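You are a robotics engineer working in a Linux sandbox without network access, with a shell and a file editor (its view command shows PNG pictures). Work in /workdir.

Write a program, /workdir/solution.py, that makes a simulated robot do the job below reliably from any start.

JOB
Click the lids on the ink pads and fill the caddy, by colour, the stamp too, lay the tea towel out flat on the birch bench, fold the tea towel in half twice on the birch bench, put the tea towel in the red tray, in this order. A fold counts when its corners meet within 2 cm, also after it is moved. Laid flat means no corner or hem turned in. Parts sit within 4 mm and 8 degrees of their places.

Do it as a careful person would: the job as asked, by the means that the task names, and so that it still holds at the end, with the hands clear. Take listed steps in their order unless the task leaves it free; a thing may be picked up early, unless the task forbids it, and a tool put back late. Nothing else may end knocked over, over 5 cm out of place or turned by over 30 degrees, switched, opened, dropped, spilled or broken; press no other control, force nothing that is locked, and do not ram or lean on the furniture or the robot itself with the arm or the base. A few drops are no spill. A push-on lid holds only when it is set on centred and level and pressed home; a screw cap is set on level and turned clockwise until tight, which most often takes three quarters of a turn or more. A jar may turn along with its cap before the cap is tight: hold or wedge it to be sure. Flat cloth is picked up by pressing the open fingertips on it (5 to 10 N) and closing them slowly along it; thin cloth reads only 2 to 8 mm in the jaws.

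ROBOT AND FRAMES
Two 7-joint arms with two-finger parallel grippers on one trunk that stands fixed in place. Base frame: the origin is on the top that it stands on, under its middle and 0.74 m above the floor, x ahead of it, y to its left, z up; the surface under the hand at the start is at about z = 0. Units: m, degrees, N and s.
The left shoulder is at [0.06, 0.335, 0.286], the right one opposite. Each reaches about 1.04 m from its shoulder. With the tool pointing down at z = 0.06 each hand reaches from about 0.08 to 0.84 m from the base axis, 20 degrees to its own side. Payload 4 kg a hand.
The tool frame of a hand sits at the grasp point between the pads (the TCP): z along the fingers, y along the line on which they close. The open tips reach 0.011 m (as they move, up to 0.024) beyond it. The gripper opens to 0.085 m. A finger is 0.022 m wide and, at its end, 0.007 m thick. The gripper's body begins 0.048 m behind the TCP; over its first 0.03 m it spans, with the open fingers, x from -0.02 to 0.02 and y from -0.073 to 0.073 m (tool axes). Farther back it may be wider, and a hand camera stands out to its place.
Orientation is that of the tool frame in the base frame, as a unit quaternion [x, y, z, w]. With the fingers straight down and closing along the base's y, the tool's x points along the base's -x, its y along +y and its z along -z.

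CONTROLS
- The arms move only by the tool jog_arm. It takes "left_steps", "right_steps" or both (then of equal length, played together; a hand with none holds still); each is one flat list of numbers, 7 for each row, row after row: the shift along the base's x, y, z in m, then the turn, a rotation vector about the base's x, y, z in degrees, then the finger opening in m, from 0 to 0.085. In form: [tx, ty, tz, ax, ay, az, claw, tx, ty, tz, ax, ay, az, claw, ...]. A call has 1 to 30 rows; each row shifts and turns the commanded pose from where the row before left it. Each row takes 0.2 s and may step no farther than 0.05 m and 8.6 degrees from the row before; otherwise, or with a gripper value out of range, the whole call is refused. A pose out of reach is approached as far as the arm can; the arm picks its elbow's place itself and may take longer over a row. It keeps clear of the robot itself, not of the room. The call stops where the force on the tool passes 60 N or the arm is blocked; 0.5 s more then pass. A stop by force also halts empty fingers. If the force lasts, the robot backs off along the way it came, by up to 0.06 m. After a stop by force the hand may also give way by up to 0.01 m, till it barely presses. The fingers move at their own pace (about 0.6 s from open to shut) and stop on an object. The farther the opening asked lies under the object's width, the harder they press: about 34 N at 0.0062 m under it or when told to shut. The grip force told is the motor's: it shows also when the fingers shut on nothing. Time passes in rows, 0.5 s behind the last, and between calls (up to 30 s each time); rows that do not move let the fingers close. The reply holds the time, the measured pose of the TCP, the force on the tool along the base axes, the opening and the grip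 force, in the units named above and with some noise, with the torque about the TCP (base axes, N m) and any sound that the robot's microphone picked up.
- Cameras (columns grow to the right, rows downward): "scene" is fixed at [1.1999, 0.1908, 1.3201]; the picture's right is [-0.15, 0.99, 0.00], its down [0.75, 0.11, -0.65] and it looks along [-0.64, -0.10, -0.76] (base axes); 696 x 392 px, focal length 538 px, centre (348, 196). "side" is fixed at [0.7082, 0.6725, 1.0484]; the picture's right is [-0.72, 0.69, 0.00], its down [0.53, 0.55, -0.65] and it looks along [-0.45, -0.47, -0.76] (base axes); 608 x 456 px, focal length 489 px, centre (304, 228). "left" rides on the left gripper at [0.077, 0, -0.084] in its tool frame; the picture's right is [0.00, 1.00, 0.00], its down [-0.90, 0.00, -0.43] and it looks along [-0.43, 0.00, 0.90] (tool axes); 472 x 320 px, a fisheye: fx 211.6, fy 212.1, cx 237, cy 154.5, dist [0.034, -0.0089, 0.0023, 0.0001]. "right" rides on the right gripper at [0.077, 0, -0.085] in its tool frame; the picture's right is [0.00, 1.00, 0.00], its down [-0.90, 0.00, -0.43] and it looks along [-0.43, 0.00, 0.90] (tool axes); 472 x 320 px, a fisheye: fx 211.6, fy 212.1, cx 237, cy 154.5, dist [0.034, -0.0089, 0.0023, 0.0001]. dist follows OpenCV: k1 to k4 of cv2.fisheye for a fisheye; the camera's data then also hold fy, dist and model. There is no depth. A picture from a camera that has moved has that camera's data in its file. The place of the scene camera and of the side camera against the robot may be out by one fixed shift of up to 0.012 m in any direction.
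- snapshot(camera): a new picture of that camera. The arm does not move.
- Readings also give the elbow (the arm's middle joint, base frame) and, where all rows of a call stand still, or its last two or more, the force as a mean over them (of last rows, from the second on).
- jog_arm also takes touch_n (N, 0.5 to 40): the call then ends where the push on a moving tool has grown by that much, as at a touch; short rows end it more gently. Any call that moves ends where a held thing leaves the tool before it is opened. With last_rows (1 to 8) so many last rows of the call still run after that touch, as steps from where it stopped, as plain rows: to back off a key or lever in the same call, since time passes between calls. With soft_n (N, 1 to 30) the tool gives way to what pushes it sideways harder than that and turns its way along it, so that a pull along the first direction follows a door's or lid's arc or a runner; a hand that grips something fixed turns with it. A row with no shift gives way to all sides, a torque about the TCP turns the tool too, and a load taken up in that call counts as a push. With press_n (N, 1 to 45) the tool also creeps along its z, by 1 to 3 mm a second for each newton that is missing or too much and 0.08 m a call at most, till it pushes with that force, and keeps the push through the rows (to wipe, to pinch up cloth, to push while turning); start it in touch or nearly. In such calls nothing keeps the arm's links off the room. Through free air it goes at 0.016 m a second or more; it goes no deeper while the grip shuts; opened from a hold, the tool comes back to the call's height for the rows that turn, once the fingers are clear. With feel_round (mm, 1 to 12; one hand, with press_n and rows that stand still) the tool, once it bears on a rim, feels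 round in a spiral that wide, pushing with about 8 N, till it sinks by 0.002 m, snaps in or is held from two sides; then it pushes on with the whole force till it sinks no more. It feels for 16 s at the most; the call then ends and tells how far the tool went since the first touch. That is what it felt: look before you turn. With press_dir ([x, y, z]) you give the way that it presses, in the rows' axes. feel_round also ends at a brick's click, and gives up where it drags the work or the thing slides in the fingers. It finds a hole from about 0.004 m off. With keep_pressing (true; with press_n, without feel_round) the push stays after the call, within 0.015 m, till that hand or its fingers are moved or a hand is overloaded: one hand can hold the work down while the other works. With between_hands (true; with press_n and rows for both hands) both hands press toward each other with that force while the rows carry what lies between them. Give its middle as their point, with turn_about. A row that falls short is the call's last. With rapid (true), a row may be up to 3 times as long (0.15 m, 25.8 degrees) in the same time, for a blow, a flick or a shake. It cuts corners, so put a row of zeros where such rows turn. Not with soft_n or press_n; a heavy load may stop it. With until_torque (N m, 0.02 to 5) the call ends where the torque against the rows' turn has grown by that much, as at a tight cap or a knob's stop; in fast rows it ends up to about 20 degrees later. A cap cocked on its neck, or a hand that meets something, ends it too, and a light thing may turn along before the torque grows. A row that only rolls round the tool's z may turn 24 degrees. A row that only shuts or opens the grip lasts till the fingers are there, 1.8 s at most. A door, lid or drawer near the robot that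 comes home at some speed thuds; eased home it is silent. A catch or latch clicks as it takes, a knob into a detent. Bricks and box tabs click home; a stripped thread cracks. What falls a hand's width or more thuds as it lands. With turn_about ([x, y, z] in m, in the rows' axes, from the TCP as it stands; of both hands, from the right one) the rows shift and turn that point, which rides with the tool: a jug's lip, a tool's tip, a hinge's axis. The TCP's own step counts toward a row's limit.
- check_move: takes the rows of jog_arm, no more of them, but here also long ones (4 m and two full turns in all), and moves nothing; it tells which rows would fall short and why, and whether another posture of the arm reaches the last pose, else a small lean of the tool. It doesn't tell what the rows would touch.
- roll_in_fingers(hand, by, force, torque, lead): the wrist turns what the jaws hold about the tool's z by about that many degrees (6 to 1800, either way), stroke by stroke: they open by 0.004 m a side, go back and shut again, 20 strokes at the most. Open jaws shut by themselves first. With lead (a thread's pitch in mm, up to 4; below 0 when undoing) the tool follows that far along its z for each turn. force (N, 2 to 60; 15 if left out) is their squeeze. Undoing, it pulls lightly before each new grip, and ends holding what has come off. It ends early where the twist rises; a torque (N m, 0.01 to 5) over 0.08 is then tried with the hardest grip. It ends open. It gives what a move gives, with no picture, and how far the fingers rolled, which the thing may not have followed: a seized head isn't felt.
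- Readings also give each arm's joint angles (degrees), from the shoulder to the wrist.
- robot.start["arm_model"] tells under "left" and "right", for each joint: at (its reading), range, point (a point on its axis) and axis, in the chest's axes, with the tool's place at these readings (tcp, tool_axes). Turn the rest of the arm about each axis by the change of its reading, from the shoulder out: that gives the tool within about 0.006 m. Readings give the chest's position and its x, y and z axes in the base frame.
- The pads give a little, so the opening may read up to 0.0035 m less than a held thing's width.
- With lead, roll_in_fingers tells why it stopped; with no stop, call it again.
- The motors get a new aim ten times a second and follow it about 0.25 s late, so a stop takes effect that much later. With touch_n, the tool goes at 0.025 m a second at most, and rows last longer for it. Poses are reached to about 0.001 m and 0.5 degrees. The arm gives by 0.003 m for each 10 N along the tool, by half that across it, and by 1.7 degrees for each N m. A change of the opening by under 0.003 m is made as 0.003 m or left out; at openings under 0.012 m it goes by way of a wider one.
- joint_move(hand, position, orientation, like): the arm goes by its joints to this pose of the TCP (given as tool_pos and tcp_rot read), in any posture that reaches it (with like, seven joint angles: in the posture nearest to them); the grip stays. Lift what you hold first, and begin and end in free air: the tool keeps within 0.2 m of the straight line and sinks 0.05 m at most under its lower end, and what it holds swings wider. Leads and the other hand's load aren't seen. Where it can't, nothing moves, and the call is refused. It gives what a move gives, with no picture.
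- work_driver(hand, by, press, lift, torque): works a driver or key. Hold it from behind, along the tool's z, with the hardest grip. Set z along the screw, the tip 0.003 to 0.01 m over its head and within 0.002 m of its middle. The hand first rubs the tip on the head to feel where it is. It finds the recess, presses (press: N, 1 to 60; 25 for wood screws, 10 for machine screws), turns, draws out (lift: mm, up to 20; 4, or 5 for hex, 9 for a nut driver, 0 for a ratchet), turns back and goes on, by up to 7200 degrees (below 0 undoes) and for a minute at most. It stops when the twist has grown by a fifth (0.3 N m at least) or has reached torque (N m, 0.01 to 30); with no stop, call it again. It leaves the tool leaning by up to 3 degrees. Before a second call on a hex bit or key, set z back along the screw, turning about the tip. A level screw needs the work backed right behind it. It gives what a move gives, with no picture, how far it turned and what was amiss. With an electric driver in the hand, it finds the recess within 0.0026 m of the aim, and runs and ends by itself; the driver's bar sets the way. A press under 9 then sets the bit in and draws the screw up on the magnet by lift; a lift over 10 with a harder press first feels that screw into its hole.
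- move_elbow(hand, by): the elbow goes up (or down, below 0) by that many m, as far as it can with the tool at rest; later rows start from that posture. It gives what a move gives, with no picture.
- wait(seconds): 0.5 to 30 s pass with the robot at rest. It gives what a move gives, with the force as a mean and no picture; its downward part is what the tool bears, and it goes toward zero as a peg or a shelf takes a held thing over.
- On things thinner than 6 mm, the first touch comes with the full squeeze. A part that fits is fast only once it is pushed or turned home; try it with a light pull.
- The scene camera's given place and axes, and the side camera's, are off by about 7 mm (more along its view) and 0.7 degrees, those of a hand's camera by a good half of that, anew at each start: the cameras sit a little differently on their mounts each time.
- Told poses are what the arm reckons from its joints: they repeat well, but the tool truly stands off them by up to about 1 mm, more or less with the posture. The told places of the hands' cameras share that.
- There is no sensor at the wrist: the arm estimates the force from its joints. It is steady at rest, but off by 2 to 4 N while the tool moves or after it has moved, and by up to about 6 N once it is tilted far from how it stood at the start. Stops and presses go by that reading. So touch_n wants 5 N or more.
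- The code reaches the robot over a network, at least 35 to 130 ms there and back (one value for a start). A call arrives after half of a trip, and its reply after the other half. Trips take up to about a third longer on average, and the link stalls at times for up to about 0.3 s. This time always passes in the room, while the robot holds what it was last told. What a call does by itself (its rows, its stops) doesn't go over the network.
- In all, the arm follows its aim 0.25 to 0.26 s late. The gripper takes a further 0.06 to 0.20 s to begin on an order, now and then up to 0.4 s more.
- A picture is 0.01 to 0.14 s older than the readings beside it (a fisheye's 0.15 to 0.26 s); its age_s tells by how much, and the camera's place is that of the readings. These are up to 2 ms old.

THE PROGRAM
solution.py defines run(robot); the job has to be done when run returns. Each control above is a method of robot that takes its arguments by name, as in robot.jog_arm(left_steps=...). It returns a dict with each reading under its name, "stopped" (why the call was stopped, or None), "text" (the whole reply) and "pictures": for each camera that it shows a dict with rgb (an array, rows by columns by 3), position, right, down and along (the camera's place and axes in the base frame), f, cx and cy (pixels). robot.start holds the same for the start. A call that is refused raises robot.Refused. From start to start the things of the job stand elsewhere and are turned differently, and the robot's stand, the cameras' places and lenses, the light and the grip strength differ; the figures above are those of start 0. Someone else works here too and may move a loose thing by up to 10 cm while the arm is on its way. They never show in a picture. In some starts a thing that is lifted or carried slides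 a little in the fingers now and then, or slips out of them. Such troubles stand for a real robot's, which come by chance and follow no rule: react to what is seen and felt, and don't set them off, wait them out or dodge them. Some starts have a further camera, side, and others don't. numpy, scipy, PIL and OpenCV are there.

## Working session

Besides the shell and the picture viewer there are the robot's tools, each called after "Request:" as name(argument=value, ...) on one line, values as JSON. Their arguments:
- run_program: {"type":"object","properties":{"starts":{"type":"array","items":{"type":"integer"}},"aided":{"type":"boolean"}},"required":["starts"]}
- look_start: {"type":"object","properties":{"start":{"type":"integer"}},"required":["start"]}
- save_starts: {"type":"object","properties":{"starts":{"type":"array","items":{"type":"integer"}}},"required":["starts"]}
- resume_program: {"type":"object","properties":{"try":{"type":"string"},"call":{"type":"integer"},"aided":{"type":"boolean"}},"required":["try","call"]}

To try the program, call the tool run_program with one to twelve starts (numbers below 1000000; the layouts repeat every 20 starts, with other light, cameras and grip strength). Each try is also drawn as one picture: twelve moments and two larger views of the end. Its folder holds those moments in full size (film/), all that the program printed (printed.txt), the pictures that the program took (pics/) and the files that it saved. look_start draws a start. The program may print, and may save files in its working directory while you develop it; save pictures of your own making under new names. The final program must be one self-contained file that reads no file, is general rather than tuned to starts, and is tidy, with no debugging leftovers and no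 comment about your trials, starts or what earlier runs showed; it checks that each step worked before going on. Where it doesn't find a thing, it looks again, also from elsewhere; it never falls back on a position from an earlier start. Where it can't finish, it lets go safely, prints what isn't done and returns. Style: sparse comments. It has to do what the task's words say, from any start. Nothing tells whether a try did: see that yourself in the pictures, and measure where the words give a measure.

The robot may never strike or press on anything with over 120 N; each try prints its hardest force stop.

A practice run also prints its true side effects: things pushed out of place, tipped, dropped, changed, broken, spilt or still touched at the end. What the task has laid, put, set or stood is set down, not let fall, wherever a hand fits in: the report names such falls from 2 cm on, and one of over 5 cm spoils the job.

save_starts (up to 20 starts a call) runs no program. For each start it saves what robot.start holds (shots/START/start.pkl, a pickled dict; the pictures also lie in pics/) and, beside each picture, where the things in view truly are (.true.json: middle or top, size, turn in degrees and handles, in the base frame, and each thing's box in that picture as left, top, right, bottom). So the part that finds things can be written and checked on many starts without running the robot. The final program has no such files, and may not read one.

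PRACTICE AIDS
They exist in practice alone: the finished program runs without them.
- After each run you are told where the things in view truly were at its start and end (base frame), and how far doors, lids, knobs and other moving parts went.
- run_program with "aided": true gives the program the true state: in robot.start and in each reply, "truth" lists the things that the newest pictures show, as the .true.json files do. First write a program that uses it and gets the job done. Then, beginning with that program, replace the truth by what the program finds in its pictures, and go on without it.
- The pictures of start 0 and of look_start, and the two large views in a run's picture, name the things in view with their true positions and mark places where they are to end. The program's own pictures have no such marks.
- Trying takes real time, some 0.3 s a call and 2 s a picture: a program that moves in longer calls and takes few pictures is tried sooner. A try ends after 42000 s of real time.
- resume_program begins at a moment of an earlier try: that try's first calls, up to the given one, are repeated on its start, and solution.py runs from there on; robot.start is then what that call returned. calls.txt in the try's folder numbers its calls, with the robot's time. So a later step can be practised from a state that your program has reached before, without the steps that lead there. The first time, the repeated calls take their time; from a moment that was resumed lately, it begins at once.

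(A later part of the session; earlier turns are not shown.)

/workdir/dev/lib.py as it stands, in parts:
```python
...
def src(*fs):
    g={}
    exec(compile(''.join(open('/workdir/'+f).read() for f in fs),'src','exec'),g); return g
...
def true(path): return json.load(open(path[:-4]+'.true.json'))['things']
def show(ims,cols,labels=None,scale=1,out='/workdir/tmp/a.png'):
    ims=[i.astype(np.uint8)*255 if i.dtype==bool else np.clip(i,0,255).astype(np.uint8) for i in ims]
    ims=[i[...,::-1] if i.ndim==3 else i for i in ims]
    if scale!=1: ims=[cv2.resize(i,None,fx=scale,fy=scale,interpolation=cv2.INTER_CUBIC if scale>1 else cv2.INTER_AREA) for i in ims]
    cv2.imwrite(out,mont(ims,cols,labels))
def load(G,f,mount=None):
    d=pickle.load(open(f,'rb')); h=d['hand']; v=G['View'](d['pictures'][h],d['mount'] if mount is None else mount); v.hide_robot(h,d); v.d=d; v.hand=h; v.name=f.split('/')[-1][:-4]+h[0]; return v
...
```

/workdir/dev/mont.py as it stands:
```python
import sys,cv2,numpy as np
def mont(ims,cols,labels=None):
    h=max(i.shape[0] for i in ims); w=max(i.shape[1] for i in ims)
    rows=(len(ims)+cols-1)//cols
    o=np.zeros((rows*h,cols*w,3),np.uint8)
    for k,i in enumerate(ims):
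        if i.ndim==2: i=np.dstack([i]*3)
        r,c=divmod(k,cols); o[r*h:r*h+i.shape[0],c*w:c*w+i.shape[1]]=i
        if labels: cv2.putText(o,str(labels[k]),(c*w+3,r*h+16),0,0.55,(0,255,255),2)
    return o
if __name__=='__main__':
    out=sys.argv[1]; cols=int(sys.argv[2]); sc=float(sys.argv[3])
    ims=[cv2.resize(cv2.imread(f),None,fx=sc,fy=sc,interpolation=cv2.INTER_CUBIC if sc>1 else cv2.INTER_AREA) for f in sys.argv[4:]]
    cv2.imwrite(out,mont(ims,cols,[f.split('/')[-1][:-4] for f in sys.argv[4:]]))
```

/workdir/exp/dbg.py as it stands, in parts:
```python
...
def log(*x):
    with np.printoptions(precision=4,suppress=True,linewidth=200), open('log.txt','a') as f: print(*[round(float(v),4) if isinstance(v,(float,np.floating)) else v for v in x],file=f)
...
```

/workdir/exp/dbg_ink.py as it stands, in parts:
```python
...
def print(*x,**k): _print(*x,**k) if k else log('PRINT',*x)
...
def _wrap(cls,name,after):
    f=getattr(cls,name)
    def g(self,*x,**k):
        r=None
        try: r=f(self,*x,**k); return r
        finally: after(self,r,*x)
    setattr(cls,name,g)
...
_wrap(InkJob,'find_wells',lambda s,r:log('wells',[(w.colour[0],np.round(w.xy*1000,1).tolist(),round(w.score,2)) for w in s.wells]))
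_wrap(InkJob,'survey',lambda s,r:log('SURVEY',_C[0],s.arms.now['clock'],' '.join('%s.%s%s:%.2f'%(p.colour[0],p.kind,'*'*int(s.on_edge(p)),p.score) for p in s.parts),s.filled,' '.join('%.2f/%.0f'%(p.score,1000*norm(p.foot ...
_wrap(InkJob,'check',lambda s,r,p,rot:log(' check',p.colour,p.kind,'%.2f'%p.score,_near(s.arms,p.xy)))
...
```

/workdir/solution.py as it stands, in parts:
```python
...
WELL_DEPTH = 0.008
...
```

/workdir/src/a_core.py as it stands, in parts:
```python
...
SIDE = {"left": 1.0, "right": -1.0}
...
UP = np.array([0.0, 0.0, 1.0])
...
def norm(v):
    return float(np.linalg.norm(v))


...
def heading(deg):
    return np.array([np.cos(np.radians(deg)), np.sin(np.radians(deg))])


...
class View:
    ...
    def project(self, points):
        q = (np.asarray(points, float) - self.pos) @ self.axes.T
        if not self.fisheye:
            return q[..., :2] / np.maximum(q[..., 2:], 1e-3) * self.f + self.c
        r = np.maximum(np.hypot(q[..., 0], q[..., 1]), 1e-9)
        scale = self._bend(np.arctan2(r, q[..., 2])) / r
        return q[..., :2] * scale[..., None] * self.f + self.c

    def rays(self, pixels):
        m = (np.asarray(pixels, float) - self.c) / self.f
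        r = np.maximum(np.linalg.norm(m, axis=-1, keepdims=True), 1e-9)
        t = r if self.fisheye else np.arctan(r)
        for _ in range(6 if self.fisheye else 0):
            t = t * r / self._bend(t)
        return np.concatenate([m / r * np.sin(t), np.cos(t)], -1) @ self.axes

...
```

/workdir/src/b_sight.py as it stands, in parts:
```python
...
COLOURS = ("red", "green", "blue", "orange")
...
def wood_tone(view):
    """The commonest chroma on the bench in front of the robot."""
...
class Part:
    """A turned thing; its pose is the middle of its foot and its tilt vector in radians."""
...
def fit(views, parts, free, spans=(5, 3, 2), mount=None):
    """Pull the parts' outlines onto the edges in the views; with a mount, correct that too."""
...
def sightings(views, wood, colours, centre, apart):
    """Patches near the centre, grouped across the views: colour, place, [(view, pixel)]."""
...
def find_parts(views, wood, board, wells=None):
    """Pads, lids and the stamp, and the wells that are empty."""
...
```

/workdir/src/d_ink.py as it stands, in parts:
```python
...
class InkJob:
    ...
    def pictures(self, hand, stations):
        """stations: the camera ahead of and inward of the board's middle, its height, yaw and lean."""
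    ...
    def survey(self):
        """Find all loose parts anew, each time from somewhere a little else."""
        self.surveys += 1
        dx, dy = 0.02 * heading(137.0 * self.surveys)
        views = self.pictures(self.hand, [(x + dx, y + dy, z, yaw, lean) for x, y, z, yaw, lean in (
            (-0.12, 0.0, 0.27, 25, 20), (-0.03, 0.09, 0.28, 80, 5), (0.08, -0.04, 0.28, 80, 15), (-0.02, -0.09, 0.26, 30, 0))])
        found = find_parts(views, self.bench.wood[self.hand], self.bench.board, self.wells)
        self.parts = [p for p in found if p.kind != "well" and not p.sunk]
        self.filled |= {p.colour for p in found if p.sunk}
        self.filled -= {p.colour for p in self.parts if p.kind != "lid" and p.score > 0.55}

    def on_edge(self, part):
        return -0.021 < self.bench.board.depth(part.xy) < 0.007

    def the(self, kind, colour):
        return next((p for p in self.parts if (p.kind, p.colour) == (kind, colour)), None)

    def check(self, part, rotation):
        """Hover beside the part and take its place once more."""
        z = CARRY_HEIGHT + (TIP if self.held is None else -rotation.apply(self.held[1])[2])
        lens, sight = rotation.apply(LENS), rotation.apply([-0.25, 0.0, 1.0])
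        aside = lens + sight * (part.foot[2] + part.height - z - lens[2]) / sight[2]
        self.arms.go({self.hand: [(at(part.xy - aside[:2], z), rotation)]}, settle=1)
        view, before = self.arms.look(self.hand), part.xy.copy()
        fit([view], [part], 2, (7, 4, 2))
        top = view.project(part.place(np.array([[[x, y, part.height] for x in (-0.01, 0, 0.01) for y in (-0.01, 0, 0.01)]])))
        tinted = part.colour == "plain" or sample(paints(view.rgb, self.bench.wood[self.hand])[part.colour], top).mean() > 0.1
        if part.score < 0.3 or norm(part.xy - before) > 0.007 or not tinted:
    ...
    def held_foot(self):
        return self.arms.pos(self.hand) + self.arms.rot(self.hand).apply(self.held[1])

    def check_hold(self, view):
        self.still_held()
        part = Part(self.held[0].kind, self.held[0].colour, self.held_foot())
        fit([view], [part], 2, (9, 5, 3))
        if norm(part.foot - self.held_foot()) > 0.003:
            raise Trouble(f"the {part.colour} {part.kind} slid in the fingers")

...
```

View /workdir/tmp/a.png

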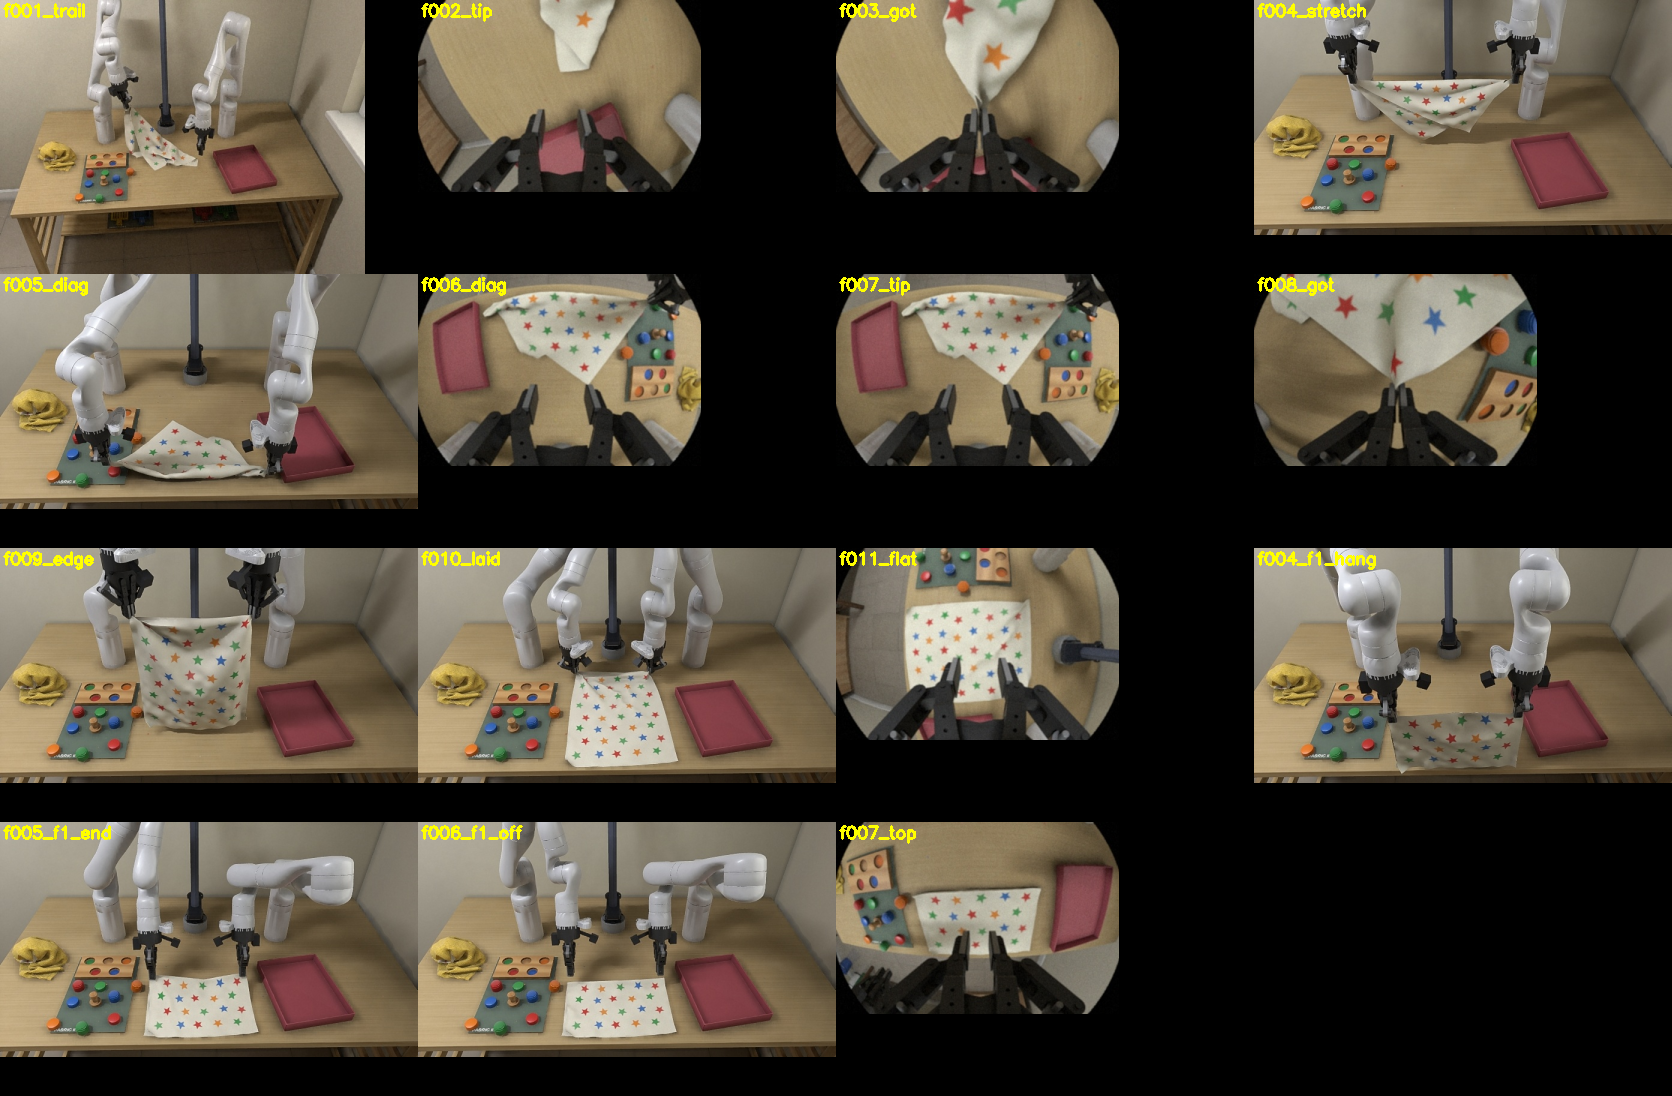

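```bash
cd /workdir && ./b.sh src/a_core.py src/b_sight.py src/c_bench.py src/d_ink.py exp/dbg.py exp/dbg_ink.py exp/r_ink.py
```

```text
(no output)
```

Request:
run_program(starts=[0,11,13,17], aided=true)

```text
start 0: the program crashed; ended at 373 s after 265 calls; force stops 0; side effects: none; picture: runs/018_start0/film.png
truly, at the start (base frame, m): round ink pad middle [0.352, -0.387, 0.02], turned 90.0 degrees; round ink pad middle [0.413, -0.222, 0.02], turned -4.0 degrees; round ink pad middle [0.511, -0.285, 0.02], turned -11.0 degrees; round ink pad middle [0.349, -0.221, 0.02], turned -155.0 degrees; star stamp middle [0.41, -0.331, 0.031], turned 76.0 degrees; ink pad lid middle [0.472, -0.229, 0.014], turned 96.0 degrees; ink pad lid middle [0.418, -0.428, 0.014], turned -73.0 degrees; ink pad lid middle [0.352, -0.315, 0.014], turned -90.0 degrees; ink pad lid middle [0.523, -0.5, 0.008], turned -140.0 degrees; tea towel middle [0.275, 0.039, 0.023], its own corners [[0.381, 0.094, 0.001], [0.293, 0.033, 0.001], [0.182, 0.112, 0.001], [0.245, 0.072, 0.019]], 17% lying open; birch bench top [0.165, 0.03, 0.0], turned 90.0 degrees; towel tray top [0.301, 0.362, 0.004], turned 81.0 degrees; red tray middle [0.301, 0.362, 0.018], turned 81.0 degrees; ink board middle [0.36, -0.315, 0.003], turned 90.0 degrees; ink caddy middle [0.258, -0.315, 0.013], turned 90.0 degrees
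truly, at the end (base frame, m): round ink pad middle [0.287, -0.349, 0.026], turned 100.0 degrees; round ink pad middle [0.286, -0.282, 0.026], turned 24.0 degrees; round ink pad middle [0.511, -0.285, 0.02], turned -11.0 degrees; round ink pad middle [0.232, -0.249, 0.026], turned -165.0 degrees; star stamp middle [0.233, -0.315, 0.037], turned 75.0 degrees; ink pad lid middle [0.287, -0.349, 0.04], turned 106.0 degrees; ink pad lid middle [0.286, -0.282, 0.04], turned 12.0 degrees; ink pad lid middle [0.352, -0.315, 0.014], turned -90.0 degrees; ink pad lid middle [0.232, -0.249, 0.04], turned -149.0 degrees; tea towel middle [0.275, 0.039, 0.023], its own corners [[0.381, 0.094, 0.001], [0.293, 0.033, 0.001], [0.182, 0.112, 0.001], [0.245, 0.072, 0.019]], 17% lying open; birch bench top [0.165, 0.03, 0.0], turned 90.0 degrees; towel tray top [0.301, 0.362, 0.004], turned 81.0 degrees; ink board middle [0.36, -0.315, 0.003], turned 90.0 degrees; ink caddy middle [0.259, -0.315, 0.013], turned 90.0 degrees; yellow t-shirt middle [0.209, -0.57, 0.032], its own corners (two of the hem, then the upper outer ends) [[0.205, -0.491, 0.001], [0.213, -0.563, 0.001], [0.111, -0.619, 0.001], [0.286, -0.515, 0.001]], the middle of its top edge [0.187, -0.654, 0.005], 20% lying open; red tray middle [0.301, 0.362, 0.018], turned 81.0 degrees
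Traceback (most recent call last):
  File "solution.py", line 979, in run
    a=Arms(robot); b=Bench(a); InkJob(a,b).run(); b.park('right')
                               ~~~~~~~~~~~~~~~^^
  File "solution.py", line 923, in run
    raise Trouble("wells still empty: " + ", ".join(w.colour for w in self.wells if w.colour not in self.filled))
<run_path>.Trouble: wells still empty: green

start 11: the program ran to its end; ended at 456 s after 297 calls; force stops 0; side effects: none; picture: runs/018_start11/film.png
truly, at the start (base frame, m): round ink pad middle [0.345, -0.393, 0.02], turned -172.0 degrees; round ink pad middle [0.408, -0.196, 0.018], turned -162.0 degrees; round ink pad middle [0.484, -0.315, 0.02], turned 90.0 degrees; round ink pad middle [0.357, -0.264, 0.02], turned 3.0 degrees; star stamp middle [0.418, -0.315, 0.031], turned 90.0 degrees; ink pad lid middle [0.505, -0.206, 0.014], turned 121.0 degrees; ink pad lid middle [0.418, -0.387, 0.014], turned -90.0 degrees; ink pad lid middle [0.352, -0.315, 0.014], turned -90.0 degrees; ink pad lid middle [0.482, -0.43, 0.013], turned 125.0 degrees; tea towel middle [0.352, 0.021, 0.022], its own corners [[0.455, 0.097, 0.001], [0.362, 0.045, 0.001], [0.251, 0.071, 0.001], [0.42, -0.04, 0.001]], 20% lying open; birch bench top [0.165, 0.03, 0.0], turned 90.0 degrees; towel tray top [0.353, 0.378, 0.004], turned 84.0 degrees; ink board middle [0.36, -0.315, 0.003], turned 90.0 degrees; ink caddy middle [0.258, -0.315, 0.013], turned 90.0 degrees; red tray middle [0.353, 0.378, 0.018], turned 84.0 degrees
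truly, at the end (base frame, m): round ink pad middle [0.287, -0.348, 0.026], turned -162.0 degrees; round ink pad middle [0.285, -0.282, 0.026], turned -72.0 degrees; round ink pad middle [0.232, -0.382, 0.026], turned 165.0 degrees; round ink pad middle [0.231, -0.248, 0.026], turned 52.0 degrees; star stamp middle [0.231, -0.315, 0.037], turned 90.0 degrees; ink pad lid middle [0.287, -0.348, 0.04], turned -167.0 degrees; ink pad lid middle [0.285, -0.282, 0.04], turned -120.0 degrees; ink pad lid middle [0.232, -0.382, 0.04], turned 115.0 degrees; ink pad lid middle [0.231, -0.248, 0.04], turned 172.0 degrees; tea towel middle [0.352, 0.021, 0.022], its own corners [[0.455, 0.097, 0.001], [0.362, 0.045, 0.001], [0.251, 0.071, 0.001], [0.42, -0.04, 0.001]], 20% lying open; birch bench top [0.165, 0.03, 0.0], turned 90.0 degrees; towel tray top [0.353, 0.378, 0.004], turned 84.0 degrees; yellow t-shirt middle [0.209, -0.57, 0.032], its own corners (two of the hem, then the upper outer ends) [[0.205, -0.491, 0.001], [0.213, -0.563, 0.001], [0.111, -0.619, 0.001], [0.286, -0.515, 0.001]], the middle of its top edge [0.187, -0.654, 0.005], 20% lying open; red tray middle [0.353, 0.378, 0.018], turned 84.0 degrees; ink board middle [0.36, -0.315, 0.003], turned 90.0 degrees; ink caddy middle [0.258, -0.315, 0.013], turned 90.0 degrees

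start 13: the program ran to its end; ended at 314 s after 230 calls; force stops 0; side effects: none; picture: runs/018_start13/film.png
truly, at the start (base frame, m): round ink pad middle [0.352, -0.387, 0.02], turned 90.0 degrees; round ink pad middle [0.428, -0.198, 0.019], turned 81.0 degrees; round ink pad middle [0.484, -0.315, 0.02], turned 90.0 degrees; round ink pad middle [0.363, -0.241, 0.02], turned -8.0 degrees; star stamp middle [0.423, -0.302, 0.031], turned 20.0 degrees; ink pad lid middle [0.529, -0.241, 0.013], turned 167.0 degrees; ink pad lid middle [0.418, -0.387, 0.014], turned -90.0 degrees; ink pad lid middle [0.352, -0.315, 0.014], turned -90.0 degrees; ink pad lid middle [0.535, -0.378, 0.012], turned -13.0 degrees; tea towel middle [0.334, 0.049, 0.021], its own corners [[0.457, 0.114, 0.001], [0.36, 0.046, 0.001], [0.216, 0.114, 0.002], [0.254, 0.074, 0.031]], 18% lying open; birch bench top [0.165, 0.03, 0.0], turned 90.0 degrees; towel tray top [0.382, 0.357, 0.004], turned 96.0 degrees; red tray middle [0.382, 0.357, 0.018], turned 96.0 degrees; ink board middle [0.36, -0.315, 0.003], turned 90.0 degrees; ink caddy middle [0.258, -0.315, 0.013], turned 90.0 degrees
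truly, at the end (base frame, m): round ink pad middle [0.286, -0.349, 0.026], turned 101.0 degrees; round ink pad middle [0.286, -0.283, 0.026], turned 166.0 degrees; round ink pad middle [0.232, -0.382, 0.026], turned 161.0 degrees; round ink pad middle [0.231, -0.249, 0.026], turned -18.0 degrees; star stamp middle [0.232, -0.316, 0.037], turned 20.0 degrees; ink pad lid middle [0.286, -0.349, 0.04], turned 148.0 degrees; ink pad lid middle [0.286, -0.283, 0.04], turned -60.0 degrees; ink pad lid middle [0.232, -0.382, 0.04], turned -30.0 degrees; ink pad lid middle [0.231, -0.249, 0.04], turned -37.0 degrees; tea towel middle [0.334, 0.049, 0.021], its own corners [[0.457, 0.114, 0.001], [0.36, 0.046, 0.001], [0.216, 0.114, 0.002], [0.254, 0.074, 0.031]], 18% lying open; birch bench top [0.165, 0.03, 0.0], turned 90.0 degrees; towel tray top [0.382, 0.357, 0.004], turned 96.0 degrees; yellow t-shirt middle [0.209, -0.57, 0.032], its own corners (two of the hem, then the upper outer ends) [[0.205, -0.491, 0.001], [0.213, -0.563, 0.001], [0.111, -0.619, 0.001], [0.286, -0.515, 0.001]], the middle of its top edge [0.187, -0.654, 0.005], 20% lying open; red tray middle [0.382, 0.357, 0.018], turned 96.0 degrees; ink board middle [0.36, -0.315, 0.003], turned 90.0 degrees; ink caddy middle [0.258, -0.315, 0.013], turned 90.0 degrees

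start 17: the program ran to its end; ended at 264 s after 185 calls; force stops 0; side effects: none; picture: runs/018_start17/film.png
truly, at the start (base frame, m): round ink pad middle [0.352, -0.387, 0.02], turned 90.0 degrees; round ink pad middle [0.418, -0.243, 0.02], turned 90.0 degrees; round ink pad middle [0.485, -0.33, 0.02], turned 135.0 degrees; round ink pad middle [0.348, -0.225, 0.02], turned -107.0 degrees; star stamp middle [0.417, -0.337, 0.031], turned 180.0 degrees; ink pad lid middle [0.484, -0.243, 0.014], turned -90.0 degrees; ink pad lid middle [0.418, -0.387, 0.014], turned -90.0 degrees; ink pad lid middle [0.352, -0.315, 0.014], turned -90.0 degrees; ink pad lid middle [0.484, -0.387, 0.014], turned -90.0 degrees; tea towel middle [0.333, 0.098, 0.02], its own corners [[0.428, 0.18, 0.001], [0.347, 0.114, 0.001], [0.226, 0.147, 0.001], [0.36, 0.025, 0.001]], 21% lying open; birch bench top [0.165, 0.03, 0.0], turned 90.0 degrees; towel tray top [0.353, 0.325, 0.004], turned 81.0 degrees; red tray middle [0.353, 0.325, 0.018], turned 81.0 degrees; ink board middle [0.36, -0.315, 0.003], turned 90.0 degrees; ink caddy middle [0.258, -0.315, 0.013], turned 90.0 degrees
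truly, at the end (base frame, m): round ink pad middle [0.286, -0.349, 0.026], turned 100.0 degrees; round ink pad middle [0.285, -0.281, 0.026], turned 120.0 degrees; round ink pad middle [0.232, -0.381, 0.026], turned -155.0 degrees; round ink pad middle [0.232, -0.248, 0.026], turned -106.0 degrees; star stamp middle [0.231, -0.315, 0.037], turned 176.0 degrees; ink pad lid middle [0.286, -0.349, 0.04], turned -81.0 degrees; ink pad lid middle [0.285, -0.281, 0.04], turned -31.0 degrees; ink pad lid middle [0.232, -0.381, 0.04], turned -50.0 degrees; ink pad lid middle [0.232, -0.248, 0.04], turned -68.0 degrees; tea towel middle [0.333, 0.098, 0.02], its own corners [[0.428, 0.18, 0.001], [0.347, 0.114, 0.001], [0.226, 0.147, 0.001], [0.36, 0.025, 0.001]], 21% lying open; birch bench top [0.165, 0.03, 0.0], turned 90.0 degrees; towel tray top [0.353, 0.325, 0.004], turned 81.0 degrees; yellow t-shirt middle [0.209, -0.57, 0.032], its own corners (two of the hem, then the upper outer ends) [[0.205, -0.491, 0.001], [0.213, -0.563, 0.001], [0.111, -0.619, 0.001], [0.286, -0.515, 0.001]], the middle of its top edge [0.187, -0.654, 0.005], 20% lying open; red tray middle [0.353, 0.325, 0.018], turned 81.0 degrees; ink board middle [0.36, -0.315, 0.003], turned 90.0 degrees; ink caddy middle [0.258, -0.315, 0.013], turned 90.0 degrees
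```

```bash
cd /workdir; for s in 0 11 13 17; do echo == $s; grep -E "SURVEY|PRINT|wells" runs/018_start$s/log.txt | cut -c1-220 | head -14; done
```

```text
== 0
wells [('b', [285.6, -281.2], 0.86), ('r', [286.0, -347.6], 0.88), ('o', [231.3, -248.7], 0.9), ('g', [232.3, -380.9], 0.91), ('p', [231.9, -314.7], 0.94)]
SURVEY 33 56.6 o.lid:0.85 g.lid:0.80 b.pad:0.77 b.lid*:0.76 r.lid:0.75 p.stamp:0.75 r.pad:0.74 o.pad:0.67 g.lid:0.61 set() 0.10/294 0.23/212 0.23/302 0.14/167 0.14/233
SURVEY 52 86.0 o.lid:0.87 r.lid:0.79 p.stamp:0.79 g.lid:0.76 r.pad:0.76 o.pad:0.74 b.lid:0.72 b.pad:0.71 g.lid:0.62 set() 0.24/67 0.24/16 0.24/120 0.06/72 0.06/70
SURVEY 109 163.1 g.lid:0.79 p.stamp:0.79 r.capped:0.78 o.capped:0.77 b.capped:0.67 g.lid:0.60 set() 0.19/145 0.67/183 0.67/188 0.52/245 0.52/209
SURVEY 169 243.2 g.lid:0.78 g.lid:0.62 {'red', 'blue', 'plain', 'orange'} 0.18/71 0.30/16 0.30/110 0.26/58 0.26/64
SURVEY 177 254.0 g.lid:0.69 g.lid:0.54 {'red', 'blue', 'plain', 'orange'} 0.14/311 0.29/220 0.29/305 0.26/169 0.26/233
SURVEY 185 264.6 g.lid:0.77 g.lid:0.61 o.pad:0.45 {'red', 'blue', 'plain', 'orange'} 0.61/226 0.37/236 0.37/283 0.26/298 0.26/282
SURVEY 193 275.4 g.lid:0.76 g.lid:0.64 {'red', 'blue', 'plain', 'orange'} 0.12/306 0.27/220 0.27/304 0.15/179 0.15/244
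SURVEY 201 286.1 g.lid:0.77 g.lid:0.53 {'red', 'blue', 'plain', 'orange'} 0.19/324 0.27/224 0.27/308 0.16/169 0.16/234
SURVEY 209 296.8 g.lid:0.77 g.lid:0.60 {'red', 'blue', 'plain', 'orange'} 0.08/292 0.25/209 0.25/299 0.10/165 0.10/231
SURVEY 217 307.5 g.lid:0.73 g.lid:0.69 {'red', 'blue', 'plain', 'orange'} 0.17/69 0.38/18 0.38/108 0.27/53 0.27/53
SURVEY 225 318.5 g.lid:0.70 g.lid:0.59 o.lid:0.42 {'red', 'blue', 'plain', 'orange'} 0.59/226 0.35/236 0.35/283 0.26/297 0.26/282
SURVEY 233 329.2 g.lid:0.72 g.lid:0.56 {'red', 'blue', 'plain', 'orange'} 0.17/70 0.33/17 0.33/109 0.20/62 0.20/67
SURVEY 241 339.9 g.lid:0.70 g.lid:0.58 b.capped:0.54 {'red', 'blue', 'plain', 'orange'} 0.15/280 0.00/467 0.00/502 -0.20/529 -0.20/511
== 11
wells [('r', [285.5, -348.2], 0.92), ('g', [231.9, -381.4], 0.93), ('o', [231.3, -249.6], 0.95), ('b', [285.2, -282.2], 0.96), ('p', [231.6, -315.4], 0.95)]
SURVEY 33 54.0 g.lid:0.89 r.lid*:0.89 p.stamp:0.84 r.pad:0.82 b.lid:0.81 o.lid*:0.79 b.pad*:0.77 o.pad:0.73 g.pad:0.68 set() 0.12/219 0.19/168 0.19/299 0.10/277 0.10/238
SURVEY 74 113.9 b.lid:0.88 r.pad:0.84 g.lid:0.83 r.lid:0.82 p.stamp:0.81 b.pad:0.79 o.pad:0.70 o.lid:0.69 g.pad:0.69 set() 0.19/223 0.28/176 0.28/306 0.07/293 0.07/249
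SURVEY 146 213.9 r.capped:0.79 p.stamp:0.75 b.capped:0.72 g.capped:0.69 o.capped:0.61 set() 0.20/224 0.31/180 0.31/310 0.18/295 0.18/250
PRINT Trying again: the green capped slid in the fingers.
SURVEY 184 273.7 p.stamp:0.75 g.capped:0.72 b.capped:0.68 o.capped:0.61 {'red'} 0.11/217 0.27/166 0.27/298 0.12/274 0.12/234
PRINT Trying again: the green capped slid in the fingers.
SURVEY 209 317.7 p.stamp:0.76 b.capped:0.74 g.capped:0.70 o.capped:0.59 {'red'} 0.16/222 0.27/176 0.27/306 0.09/280 0.09/236
PRINT Trying again: the green capped slid in the fingers.
SURVEY 234 361.9 b.capped:0.82 g.capped:0.77 p.stamp:0.75 o.capped:0.61 {'red'} 0.15/220 0.30/171 0.30/302 0.14/281 0.14/240
SURVEY 296 453.1  {'orange', 'blue', 'red', 'plain', 'green'} 0.15/223 0.27/176 0.27/307 0.10/283 0.10/240
== 13
wells [('r', [284.7, -348.5], 0.88), ('g', [231.1, -381.4], 0.89), ('b', [284.9, -282.4], 0.92), ('o', [231.0, -249.4], 0.93), ('p', [230.9, -315.4], 0.95)]
SURVEY 33 52.8 b.pad*:0.85 o.lid*:0.83 r.pad:0.80 g.lid:0.80 r.lid*:0.78 o.pad:0.77 b.lid:0.77 p.stamp:0.75 g.pad:0.69 set() 0.14/219 0.28/167 0.28/272 0.12/292 0.12/226
SURVEY 74 108.9 r.lid:0.85 b.pad:0.81 r.pad:0.80 o.pad:0.79 b.lid:0.78 g.lid:0.77 o.lid:0.74 p.stamp:0.74 g.pad:0.73 set() 0.05/227 0.20/167 0.20/276 0.10/291 0.10/226
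SURVEY 154 209.1 r.capped:0.81 o.capped:0.73 b.capped:0.72 g.capped:0.69 p.stamp:0.67 set() 0.11/235 0.27/175 0.27/284 0.20/290 0.20/224
SURVEY 229 311.4  {'orange', 'plain', 'red', 'green', 'blue'} 0.13/212 0.22/163 0.22/269 0.10/302 0.10/236
== 17
wells [('g', [231.9, -381.2], 0.72), ('b', [284.8, -281.4], 0.74), ('r', [285.3, -347.6], 0.75), ('o', [230.3, -248.9], 0.79), ('p', [231.2, -315.1], 0.77)]
SURVEY 33 55.4 b.pad:0.66 r.lid:0.63 o.lid:0.61 g.pad:0.61 r.pad:0.58 p.stamp:0.55 g.lid:0.55 b.lid:0.54 o.pad:0.49 set() 0.15/167 0.47/226 0.47/203 0.32/288 0.32/262
SURVEY 109 151.7 o.capped:0.75 r.capped:0.70 p.stamp:0.68 g.capped:0.62 b.capped:0.58 set() 0.16/188 0.25/284 0.25/222 0.17/298 0.17/233
SURVEY 184 261.0 o.lid:0.46 {'red', 'blue', 'orange', 'plain', 'green'} 0.25/135 0.33/71 0.33/119 0.36/4 0.36/66
```

```bash
cd /workdir && grep -n -B6 "slid" runs/018_start11/log.txt | cut -c1-200 | head -24; ls runs/018_start0/v* | head -24 | xargs -n1 basename | tr '\n' ' '; echo;  ls runs/018_start11/v* | xargs -n1 basename | tr '\n' ' '; cat dev/surv.py
```

```text
48- check red well 0.96 []
49-  hold 0.84 [0.5 0.4] [('pad', [-0.3, 0.0], [0.064, 0.093], 1)]
50-  lower [ 0.8  0.  -0. ] [1.1 0.8 0. ] 0.0357
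51- check green capped 0.81 [('pad', [-0.5, 0.2], [0.006, 0.035], 0), ('lid', [-0.5, 0.2], [0.026, 0.042], 0)]
52- check green well 0.94 []
53-  hold 0.51 [3.9 0.1] [('pad', [15.0, 0.7], [0.012, 0.041], 0)]
54:PRINT Trying again: the green capped slid in the fingers.
55-  lower [0.7 0.8 0.3] [1.8 0.4 4.8] 0.036
56-SURVEY 184 273.7 p.stamp:0.75 g.capped:0.72 b.capped:0.68 o.capped:0.61 {'red'} 0.11/217 0.27/166 0.27/298 0.12/274 0.12/234
57- check green capped 0.89 [('pad', [-0.4, 0.4], [0.006, 0.035], 0), ('lid', [-0.4, 0.4], [0.026, 0.042], 0)]
58- check green well 0.96 []
59-  hold 0.37 [4.4 0.1] [('pad', [12.7, -2.0], [0.012, 0.041], 0)]
60:PRINT Trying again: the green capped slid in the fingers.
61-  lower [ 0.7 -0.5  0. ] [ 2.8 -0.9  3.8] 0.036
62-SURVEY 209 317.7 p.stamp:0.76 b.capped:0.74 g.capped:0.70 o.capped:0.59 {'red'} 0.16/222 0.27/176 0.27/306 0.09/280 0.09/236
63- check green capped 0.85 [('pad', [-0.0, 0.6], [0.006, 0.035], 0), ('lid', [-0.0, 0.6], [0.026, 0.042], 0)]
64- check green well 0.96 []
65-  hold 0.42 [ 4.4 -1. ] [('pad', [13.4, -3.6], [0.012, 0.041], 0)]
66:PRINT Trying again: the green capped slid in the fingers.
v0002.pkl v0003.pkl v0006.pkl v0008.pkl v0010.pkl v0012.pkl v0015.pkl v0017.pkl v0019.pkl v0021.pkl v0023.pkl v0025.pkl v0027.pkl v0029.pkl v0031.pkl v0033.pkl v0035.pkl v0046.pkl v0048.pkl v0050.pkl v0052.pkl v0054.pkl v0060.pkl v0069.pkl 
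v0002.pkl v0003.pkl v0006.pkl v0008.pkl v0010.pkl v0012.pkl v0015.pkl v0017.pkl v0019.pkl v0021.pkl v0023.pkl v0025.pkl v0027.pkl v0029.pkl v0031.pkl v0033.pkl v0035.pkl v0046.pkl v0057.pkl v0068.pkl v0070.pkl v0072.pkl v0074.pkl v0076.pkl v0082.pkl v0095.pkl v0101.pkl v0110.pkl v0116.pkl v0125.pkl v0131.pkl v0140.pkl v0142.pkl v0144.pkl v0146.pkl v0148.pkl v0154.pkl v0161.pkl v0168.pkl v0178.pkl v0180.pkl v0182.pkl v0184.pkl v0186.pkl v0193.pkl v0203.pkl v0205.pkl v0207.pkl v0209.pkl v0211.pkl v0218.pkl v0228.pkl v0230.pkl v0232.pkl v0234.pkl v0236.pkl v0243.pkl v0251.pkl v0257.pkl v0264.pkl v0270.pkl v0277.pkl v0283.pkl v0290.pkl v0292.pkl v0294.pkl v0296.pkl import sys,time,re; sys.path.insert(0,'dev')
from lib import *
G=src('src/a_core.py','src/b_sight.py','src/c_bench.py'); globals().update(G)
run=sys.argv[1]; L=open(f'runs/{run}/log.txt').read(); dy=float(re.search(r'board \[ *\S+ +(\S+?) *\]',L)[1])+0.315; dy=round(dy/0.05)*0.05
wood=wood_tone(load(G,f'runs/{run}/v0003.pkl')); board=Box(np.array([[0.312,-0.425+dy],[0.525,-0.425+dy],[0.525,-0.205+dy],[0.312,-0.205+dy]]))
col={c[0]:c for c in COLOURS+('plain',)}
wells=[Part('well',col[c],at(np.array(xy)/1000,0.02)) for c,xy,_ in eval(re.search(r'wells (.*)',L)[1])]
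f0=G['fit']
def f(v,p,free,*a):
    r=f0(v,p,free,*a)
    if len(p)==2: print('%s %.2f/%.2f'%(p[0].colour[0],p[0].score,p[1].score),end=' ')
    return r
G['fit']=f
for n in [int(x) for x in sys.argv[2:]] or [int(x) for x in re.findall(r'SURVEY (\d+)',L)][:7]:
    V=[load(G,f) for f in sorted(glob.glob(f'runs/{run}/v*.pkl')) if int(f[-8:-4])<=n and int(f[-8:-4])>n-8][-3:]; t=time.time()
    P=find_parts(V,wood,board,wells); print('\n',n,'%.1fs'%(time.time()-t),' '.join('%s.%s%s:%.2f'%(p.colour[0],p.kind,'*'*int(norm(p.tilt)>0)+'_'*(p.sunk>0),p.score) for p in P))
show([v.rgb for v in V],3)
```

```bash
cd /workdir && cat > tmp/t.py <<'E'
import sys; sys.path.insert(0,'dev')
from lib import *
G=src('src/a_core.py','src/b_sight.py','src/c_bench.py'); globals().update(G)
ims=[]
for n in (168,193,154):
    v=load(G,f'runs/018_start11/v{n:04d}.pkl'); ims.append(v.rgb[120:260,167:307])
for n in (27,29,31,33,46):
    v=load(G,f'runs/018_start0/v{n:04d}.pkl'); u=v.project(np.array([0.511,-0.285,0.02])).astype(int)
    ims.append(cv2.resize(cv2.getRectSubPix(v.rgb,(56,56),(float(u[0]),float(u[1]))),(140,140),interpolation=cv2.INTER_CUBIC))
show(ims,4,scale=2)
V=[load(G,f'runs/018_start0/v{n:04d}.pkl') for n in (27,29,31,33)]
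for k in ('pad','lid','capped'):
    p=Part(k,'green',[0.511,-0.285,0.006]); fit(V,[p],2); print(k,p.pose,p.score)
    fit(V,[p],3); print(k,p.pose,p.score)
wood=wood_tone(load(G,f'runs/018_start0/v0003.pkl'))
for c,s,seen in sightings(V,wood,COLOURS,np.array([0.42,-0.315]),0.018):
    A=np.zeros((3,3));b=np.zeros(3)
    for v,px in seen:
        d=v.rays(px); M=np.eye(3)-np.outer(d,d); A+=M;b+=M@v.pos
    print(c,s,len(seen),np.linalg.lstsq(A,b,rcond=None)[0])
E
python3 tmp/t.py; grep mount runs/018_start0/log.txt
```

```text
pad [ 0.5117 -0.2838  0.006   0.      0.    ] 0.5219454918596874
pad [ 0.512  -0.2835  0.0035  0.      0.    ] 0.6047825433848578
lid [ 0.513  -0.2831  0.006   0.      0.    ] 0.5773601917950326
lid [ 0.512  -0.2837  0.0098  0.      0.    ] 0.7899055590020567
capped [ 0.5135 -0.2839  0.006   0.      0.    ] 0.38280356933455206
capped [ 0.5127 -0.2838  0.0082  0.      0.    ] 0.42595947919546806
red [ 0.3543 -0.3866  0.017 ] 4 [ 0.3532 -0.3868  0.0194]
red [ 0.2865 -0.3471  0.017 ] 3 [ 0.2861 -0.3483  0.0138]
green [ 0.3529 -0.3138  0.017 ] 3 [ 0.353  -0.3147  0.0148]
green [ 0.2338 -0.3794  0.017 ] 1 [ 0.2884 -0.3057  0.2649]
blue [ 0.4182 -0.4236  0.017 ] 4 [ 0.4197 -0.4264  0.0126]
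blue [ 0.2859 -0.282   0.017 ] 3 [ 0.2857 -0.2822  0.0127]
orange [ 0.2383 -0.5725  0.017 ] 1 [ 0.2884 -0.3057  0.2649]
orange [ 0.3501 -0.2195  0.017 ] 2 [ 0.3492 -0.2202  0.0196]
orange [ 0.2215 -0.5118  0.017 ] 1 [ 0.2884 -0.3057  0.2649]
orange [ 0.2322 -0.25    0.017 ] 3 [ 0.2315 -0.25    0.0154]
red [ 0.4722 -0.2273  0.017 ] 3 [ 0.4731 -0.2282  0.0112]
green [ 0.5115 -0.2834  0.017 ] 3 [ 0.5115 -0.2839  0.0154]
blue [ 0.4144 -0.2217  0.017 ] 2 [ 0.4141 -0.2216  0.0148]
orange [ 0.5182 -0.4854  0.017 ] 3 [ 0.525  -0.4999  0.0028]
orange [ 0.2881 -0.3489  0.017 ] 1 [ 0.4844 -0.3462  0.2753]
orange [ 0.2167 -0.5574  0.017 ] 1 [ 0.3887 -0.3961  0.256 ]
mount {'left': [0.003, -0.0016, -0.0091, 0.0062, 0.0005, 0.003], 'right': [-0.001, 0.0021, 0.0055, 0.0059, -0.0075, 0.0086]} board [ 0.42  -0.316] [0.106 0.108] edge 0.552 tray (array([0.3016, 0.3533]), array([0.1382, 0.1132])) {'left': array([0.1715, 0.3095], dtype=float32), 'right': array([0.2069, 0.3557], dtype=float32)}
```

View /workdir/tmp/a.png

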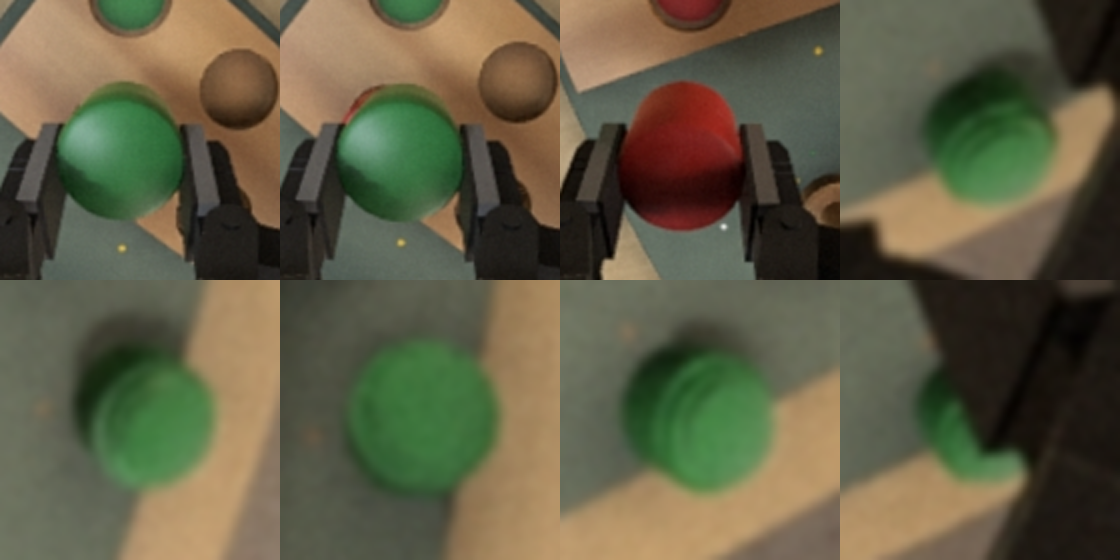

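```bash
cd /workdir && python3 - <<'E'
s=open('src/d_ink.py').read()
s=s.replace("""        self.parts = [p for p in found if p.kind != "well" and not p.sunk]
        self.filled |= {p.colour for p in found if p.sunk}
        self.filled -= {p.colour for p in self.parts if p.kind != "lid" and p.score > 0.55}
""","""        self.filled |= {p.colour for p in found if p.sunk}
        self.parts = [p for p in found if p.kind != "well"
                      and all(norm(p.xy - w.xy) > 0.015 for w in self.wells if w.colour in self.filled)]
        for colour in COLOURS:
            own = [p for p in self.parts if p.colour == colour]
            if colour in self.filled or sorted(p.kind for p in own) not in (["lid", "pad"], ["capped"]):
                for part in own[:3]:
                    self.inspect(part)
        self.filled -= {p.colour for p in self.parts if p.kind != "lid" and p.score > 0.55}

    def inspect(self, part):
        \"\"\"Tell a doubtful part by its height, from two slanting views.\"\"\"
        ahead, inward = (part.xy - self.bench.board.centre) * [1, -SIDE[self.hand]]
        views = self.pictures(self.hand, [(ahead - 0.03, inward + s, 0.19, 0, 15) for s in (-0.13, 0.13)])
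        found = find_parts(views, self.bench.wood[self.hand], self.bench.board, self.wells)
        self.parts.remove(part)
        self.parts += [p for p in found if p.colour == part.colour and norm(p.xy - part.xy) < 0.02
                       and p.kind != "well" and not p.sunk]
""")
s=s.replace("""        dx, dy = 0.02 * heading(137.0 * self.surveys)""","""        dx, dy = min(0.01 * self.surveys, 0.07) * heading(137.0 * self.surveys)""")
s=s.replace("""        if norm(part.foot - self.held_foot()) > 0.003:""","""        if norm(part.foot - self.held_foot()) > (0.003 if part.score > 0.62 else 0.006):""")
open('src/d_ink.py','w').write(s)
s=open('exp/dbg_ink.py').read()
s=s.replace(""",s.filled,' '.join('%.2f/%.0f'%(p.score,1000*norm(p.foot-w.foot+UP*WELL_DEPTH)) for p,w in zip(_LAST,s.wells))))""",""",''.join(c[0] for c in s.filled)))
_wrap(InkJob,'inspect',lambda s,r,p:log('INSPECT',p.colour,p.kind,[(q.kind,round(q.score,2)) for q in s.parts if norm(q.xy-p.xy)<0.02]))""")
open('exp/dbg_ink.py','w').write(s)
E
grep -h "hold" runs/018*/log.txt | cut -c1-28 | tr '\n' ';'; python3 - <<'E'
import json,numpy as np
for s in range(20):
    T=json.load(open(f'/workdir/shots/{s}/pics/000_scene.true.json'))['things']
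    t=[x for x in T if x['name']=='tea towel'][0]; r=[x for x in T if x['name']=='red tray'][0]
    a=np.radians(r['yaw']-90); ymin=r['centre'][1]-0.113*abs(np.cos(a))-0.14*abs(np.sin(a))
    print(s,t['centre'][:2],r['centre'][:2],r['yaw']-90,round(ymin,3))
E
```

```text
  hold 0.74 [0.4 1.4] [('lid;  hold 0.65 [ 1.8 -0.7] [('l;  hold 0.45 [0.8 0.3] [('lid;  hold 0.62 [ 0.1 -0.1] [('p;  hold 0.78 [1.1 0.5] [('pad;  hold 0.34 [0.7 1.4] [('pad;  hold 0.37 [0.5 2. ] [('pad;  hold 0.83 [0.7 0.5] [('lid;  hold 0.82 [0.5 0.4] [('lid;  hold 0.53 [-0.4 -0.1] [('l;  hold 0.51 [0.2 0.1] [('lid;  hold 0.84 [0.5 0.4] [('pad;  hold 0.51 [3.9 0.1] [('pad;  hold 0.37 [4.4 0.1] [('pad;  hold 0.42 [ 4.4 -1. ] [('p;  hold 0.64 [ 0.  -0.2] [('p;  hold 0.58 [0.1 1.2] [('pad;  hold 0.79 [-0.1  0.4] [('p;  hold 0.59 [-0.6  1.7] [('p;  hold 0.80 [ 0.3 -0.3] [('l;  hold 0.97 [ 0.6 -1.1] [('l;  hold 0.73 [ 0.7 -0.8] [('l;  hold 0.45 [-0.1 -0.5] [('l;  hold 0.87 [ 0.  -0.5] [('p;  hold 0.43 [1.9 0.8] [('pad;  hold 0.73 [ 0.7 -0.8] [('p;  hold 0.68 [-0.   0.7] [('p;  hold 0.48 [-0.  1.] [('pad;  hold 0.74 [1.1 0.3] [('lid;  hold 0.93 [ 1.5 -0.6] [('l;  hold 0.69 [ 1.  -0.2] [('l;  hold 0.36 [1.4 0.1] [('lid;  hold 0.44 [2.6 1.2] [('pad;  hold 0.87 [0.3 1.1] [('pad;  hold 0.67 [0.7 0.4] [('pad;  hold 0.72 [0.9 0.4] [('pad;  hold 0.65 [0.5 2.2] [('pad;0 [0.275, 0.039] [0.301, 0.362] -9.0 0.228
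1 [0.296, 0.057] [0.386, 0.328] -3.0 0.208
2 [0.257, -0.016] [0.371, 0.36] 10.0 0.224
3 [0.304, 0.066] [0.341, 0.373] 14.0 0.229
4 [0.389, 0.022] [0.37, 0.279] -5.0 0.154
5 [0.323, 0.068] [0.329, 0.324] -5.0 0.199
6 [0.269, 0.031] [0.298, 0.336] 18.0 0.185
7 [0.311, 0.089] [0.368, 0.417] -13.0 0.275
8 [0.256, 0.039] [0.378, 0.36] 12.0 0.22
9 [0.293, 0.083] [0.378, 0.4] 4.0 0.278
10 [0.267, 0.042] [0.327, 0.335] -24.0 0.175
11 [0.352, 0.021] [0.353, 0.378] -6.0 0.251
12 [0.301, 0.02] [0.4, 0.393] 3.0 0.273
13 [0.334, 0.049] [0.382, 0.357] 6.0 0.23
14 [0.343, 0.018] [0.328, 0.369] -14.0 0.225
15 [0.31, 0.11] [0.351, 0.345] 28.0 0.18
16 [0.27, 0.081] [0.36, 0.333] 6.0 0.206
17 [0.333, 0.098] [0.353, 0.325] -9.0 0.191
18 [0.323, 0.015] [0.348, 0.373] 4.0 0.251
19 [0.263, 0.081] [0.348, 0.33] -17.0 0.181
```

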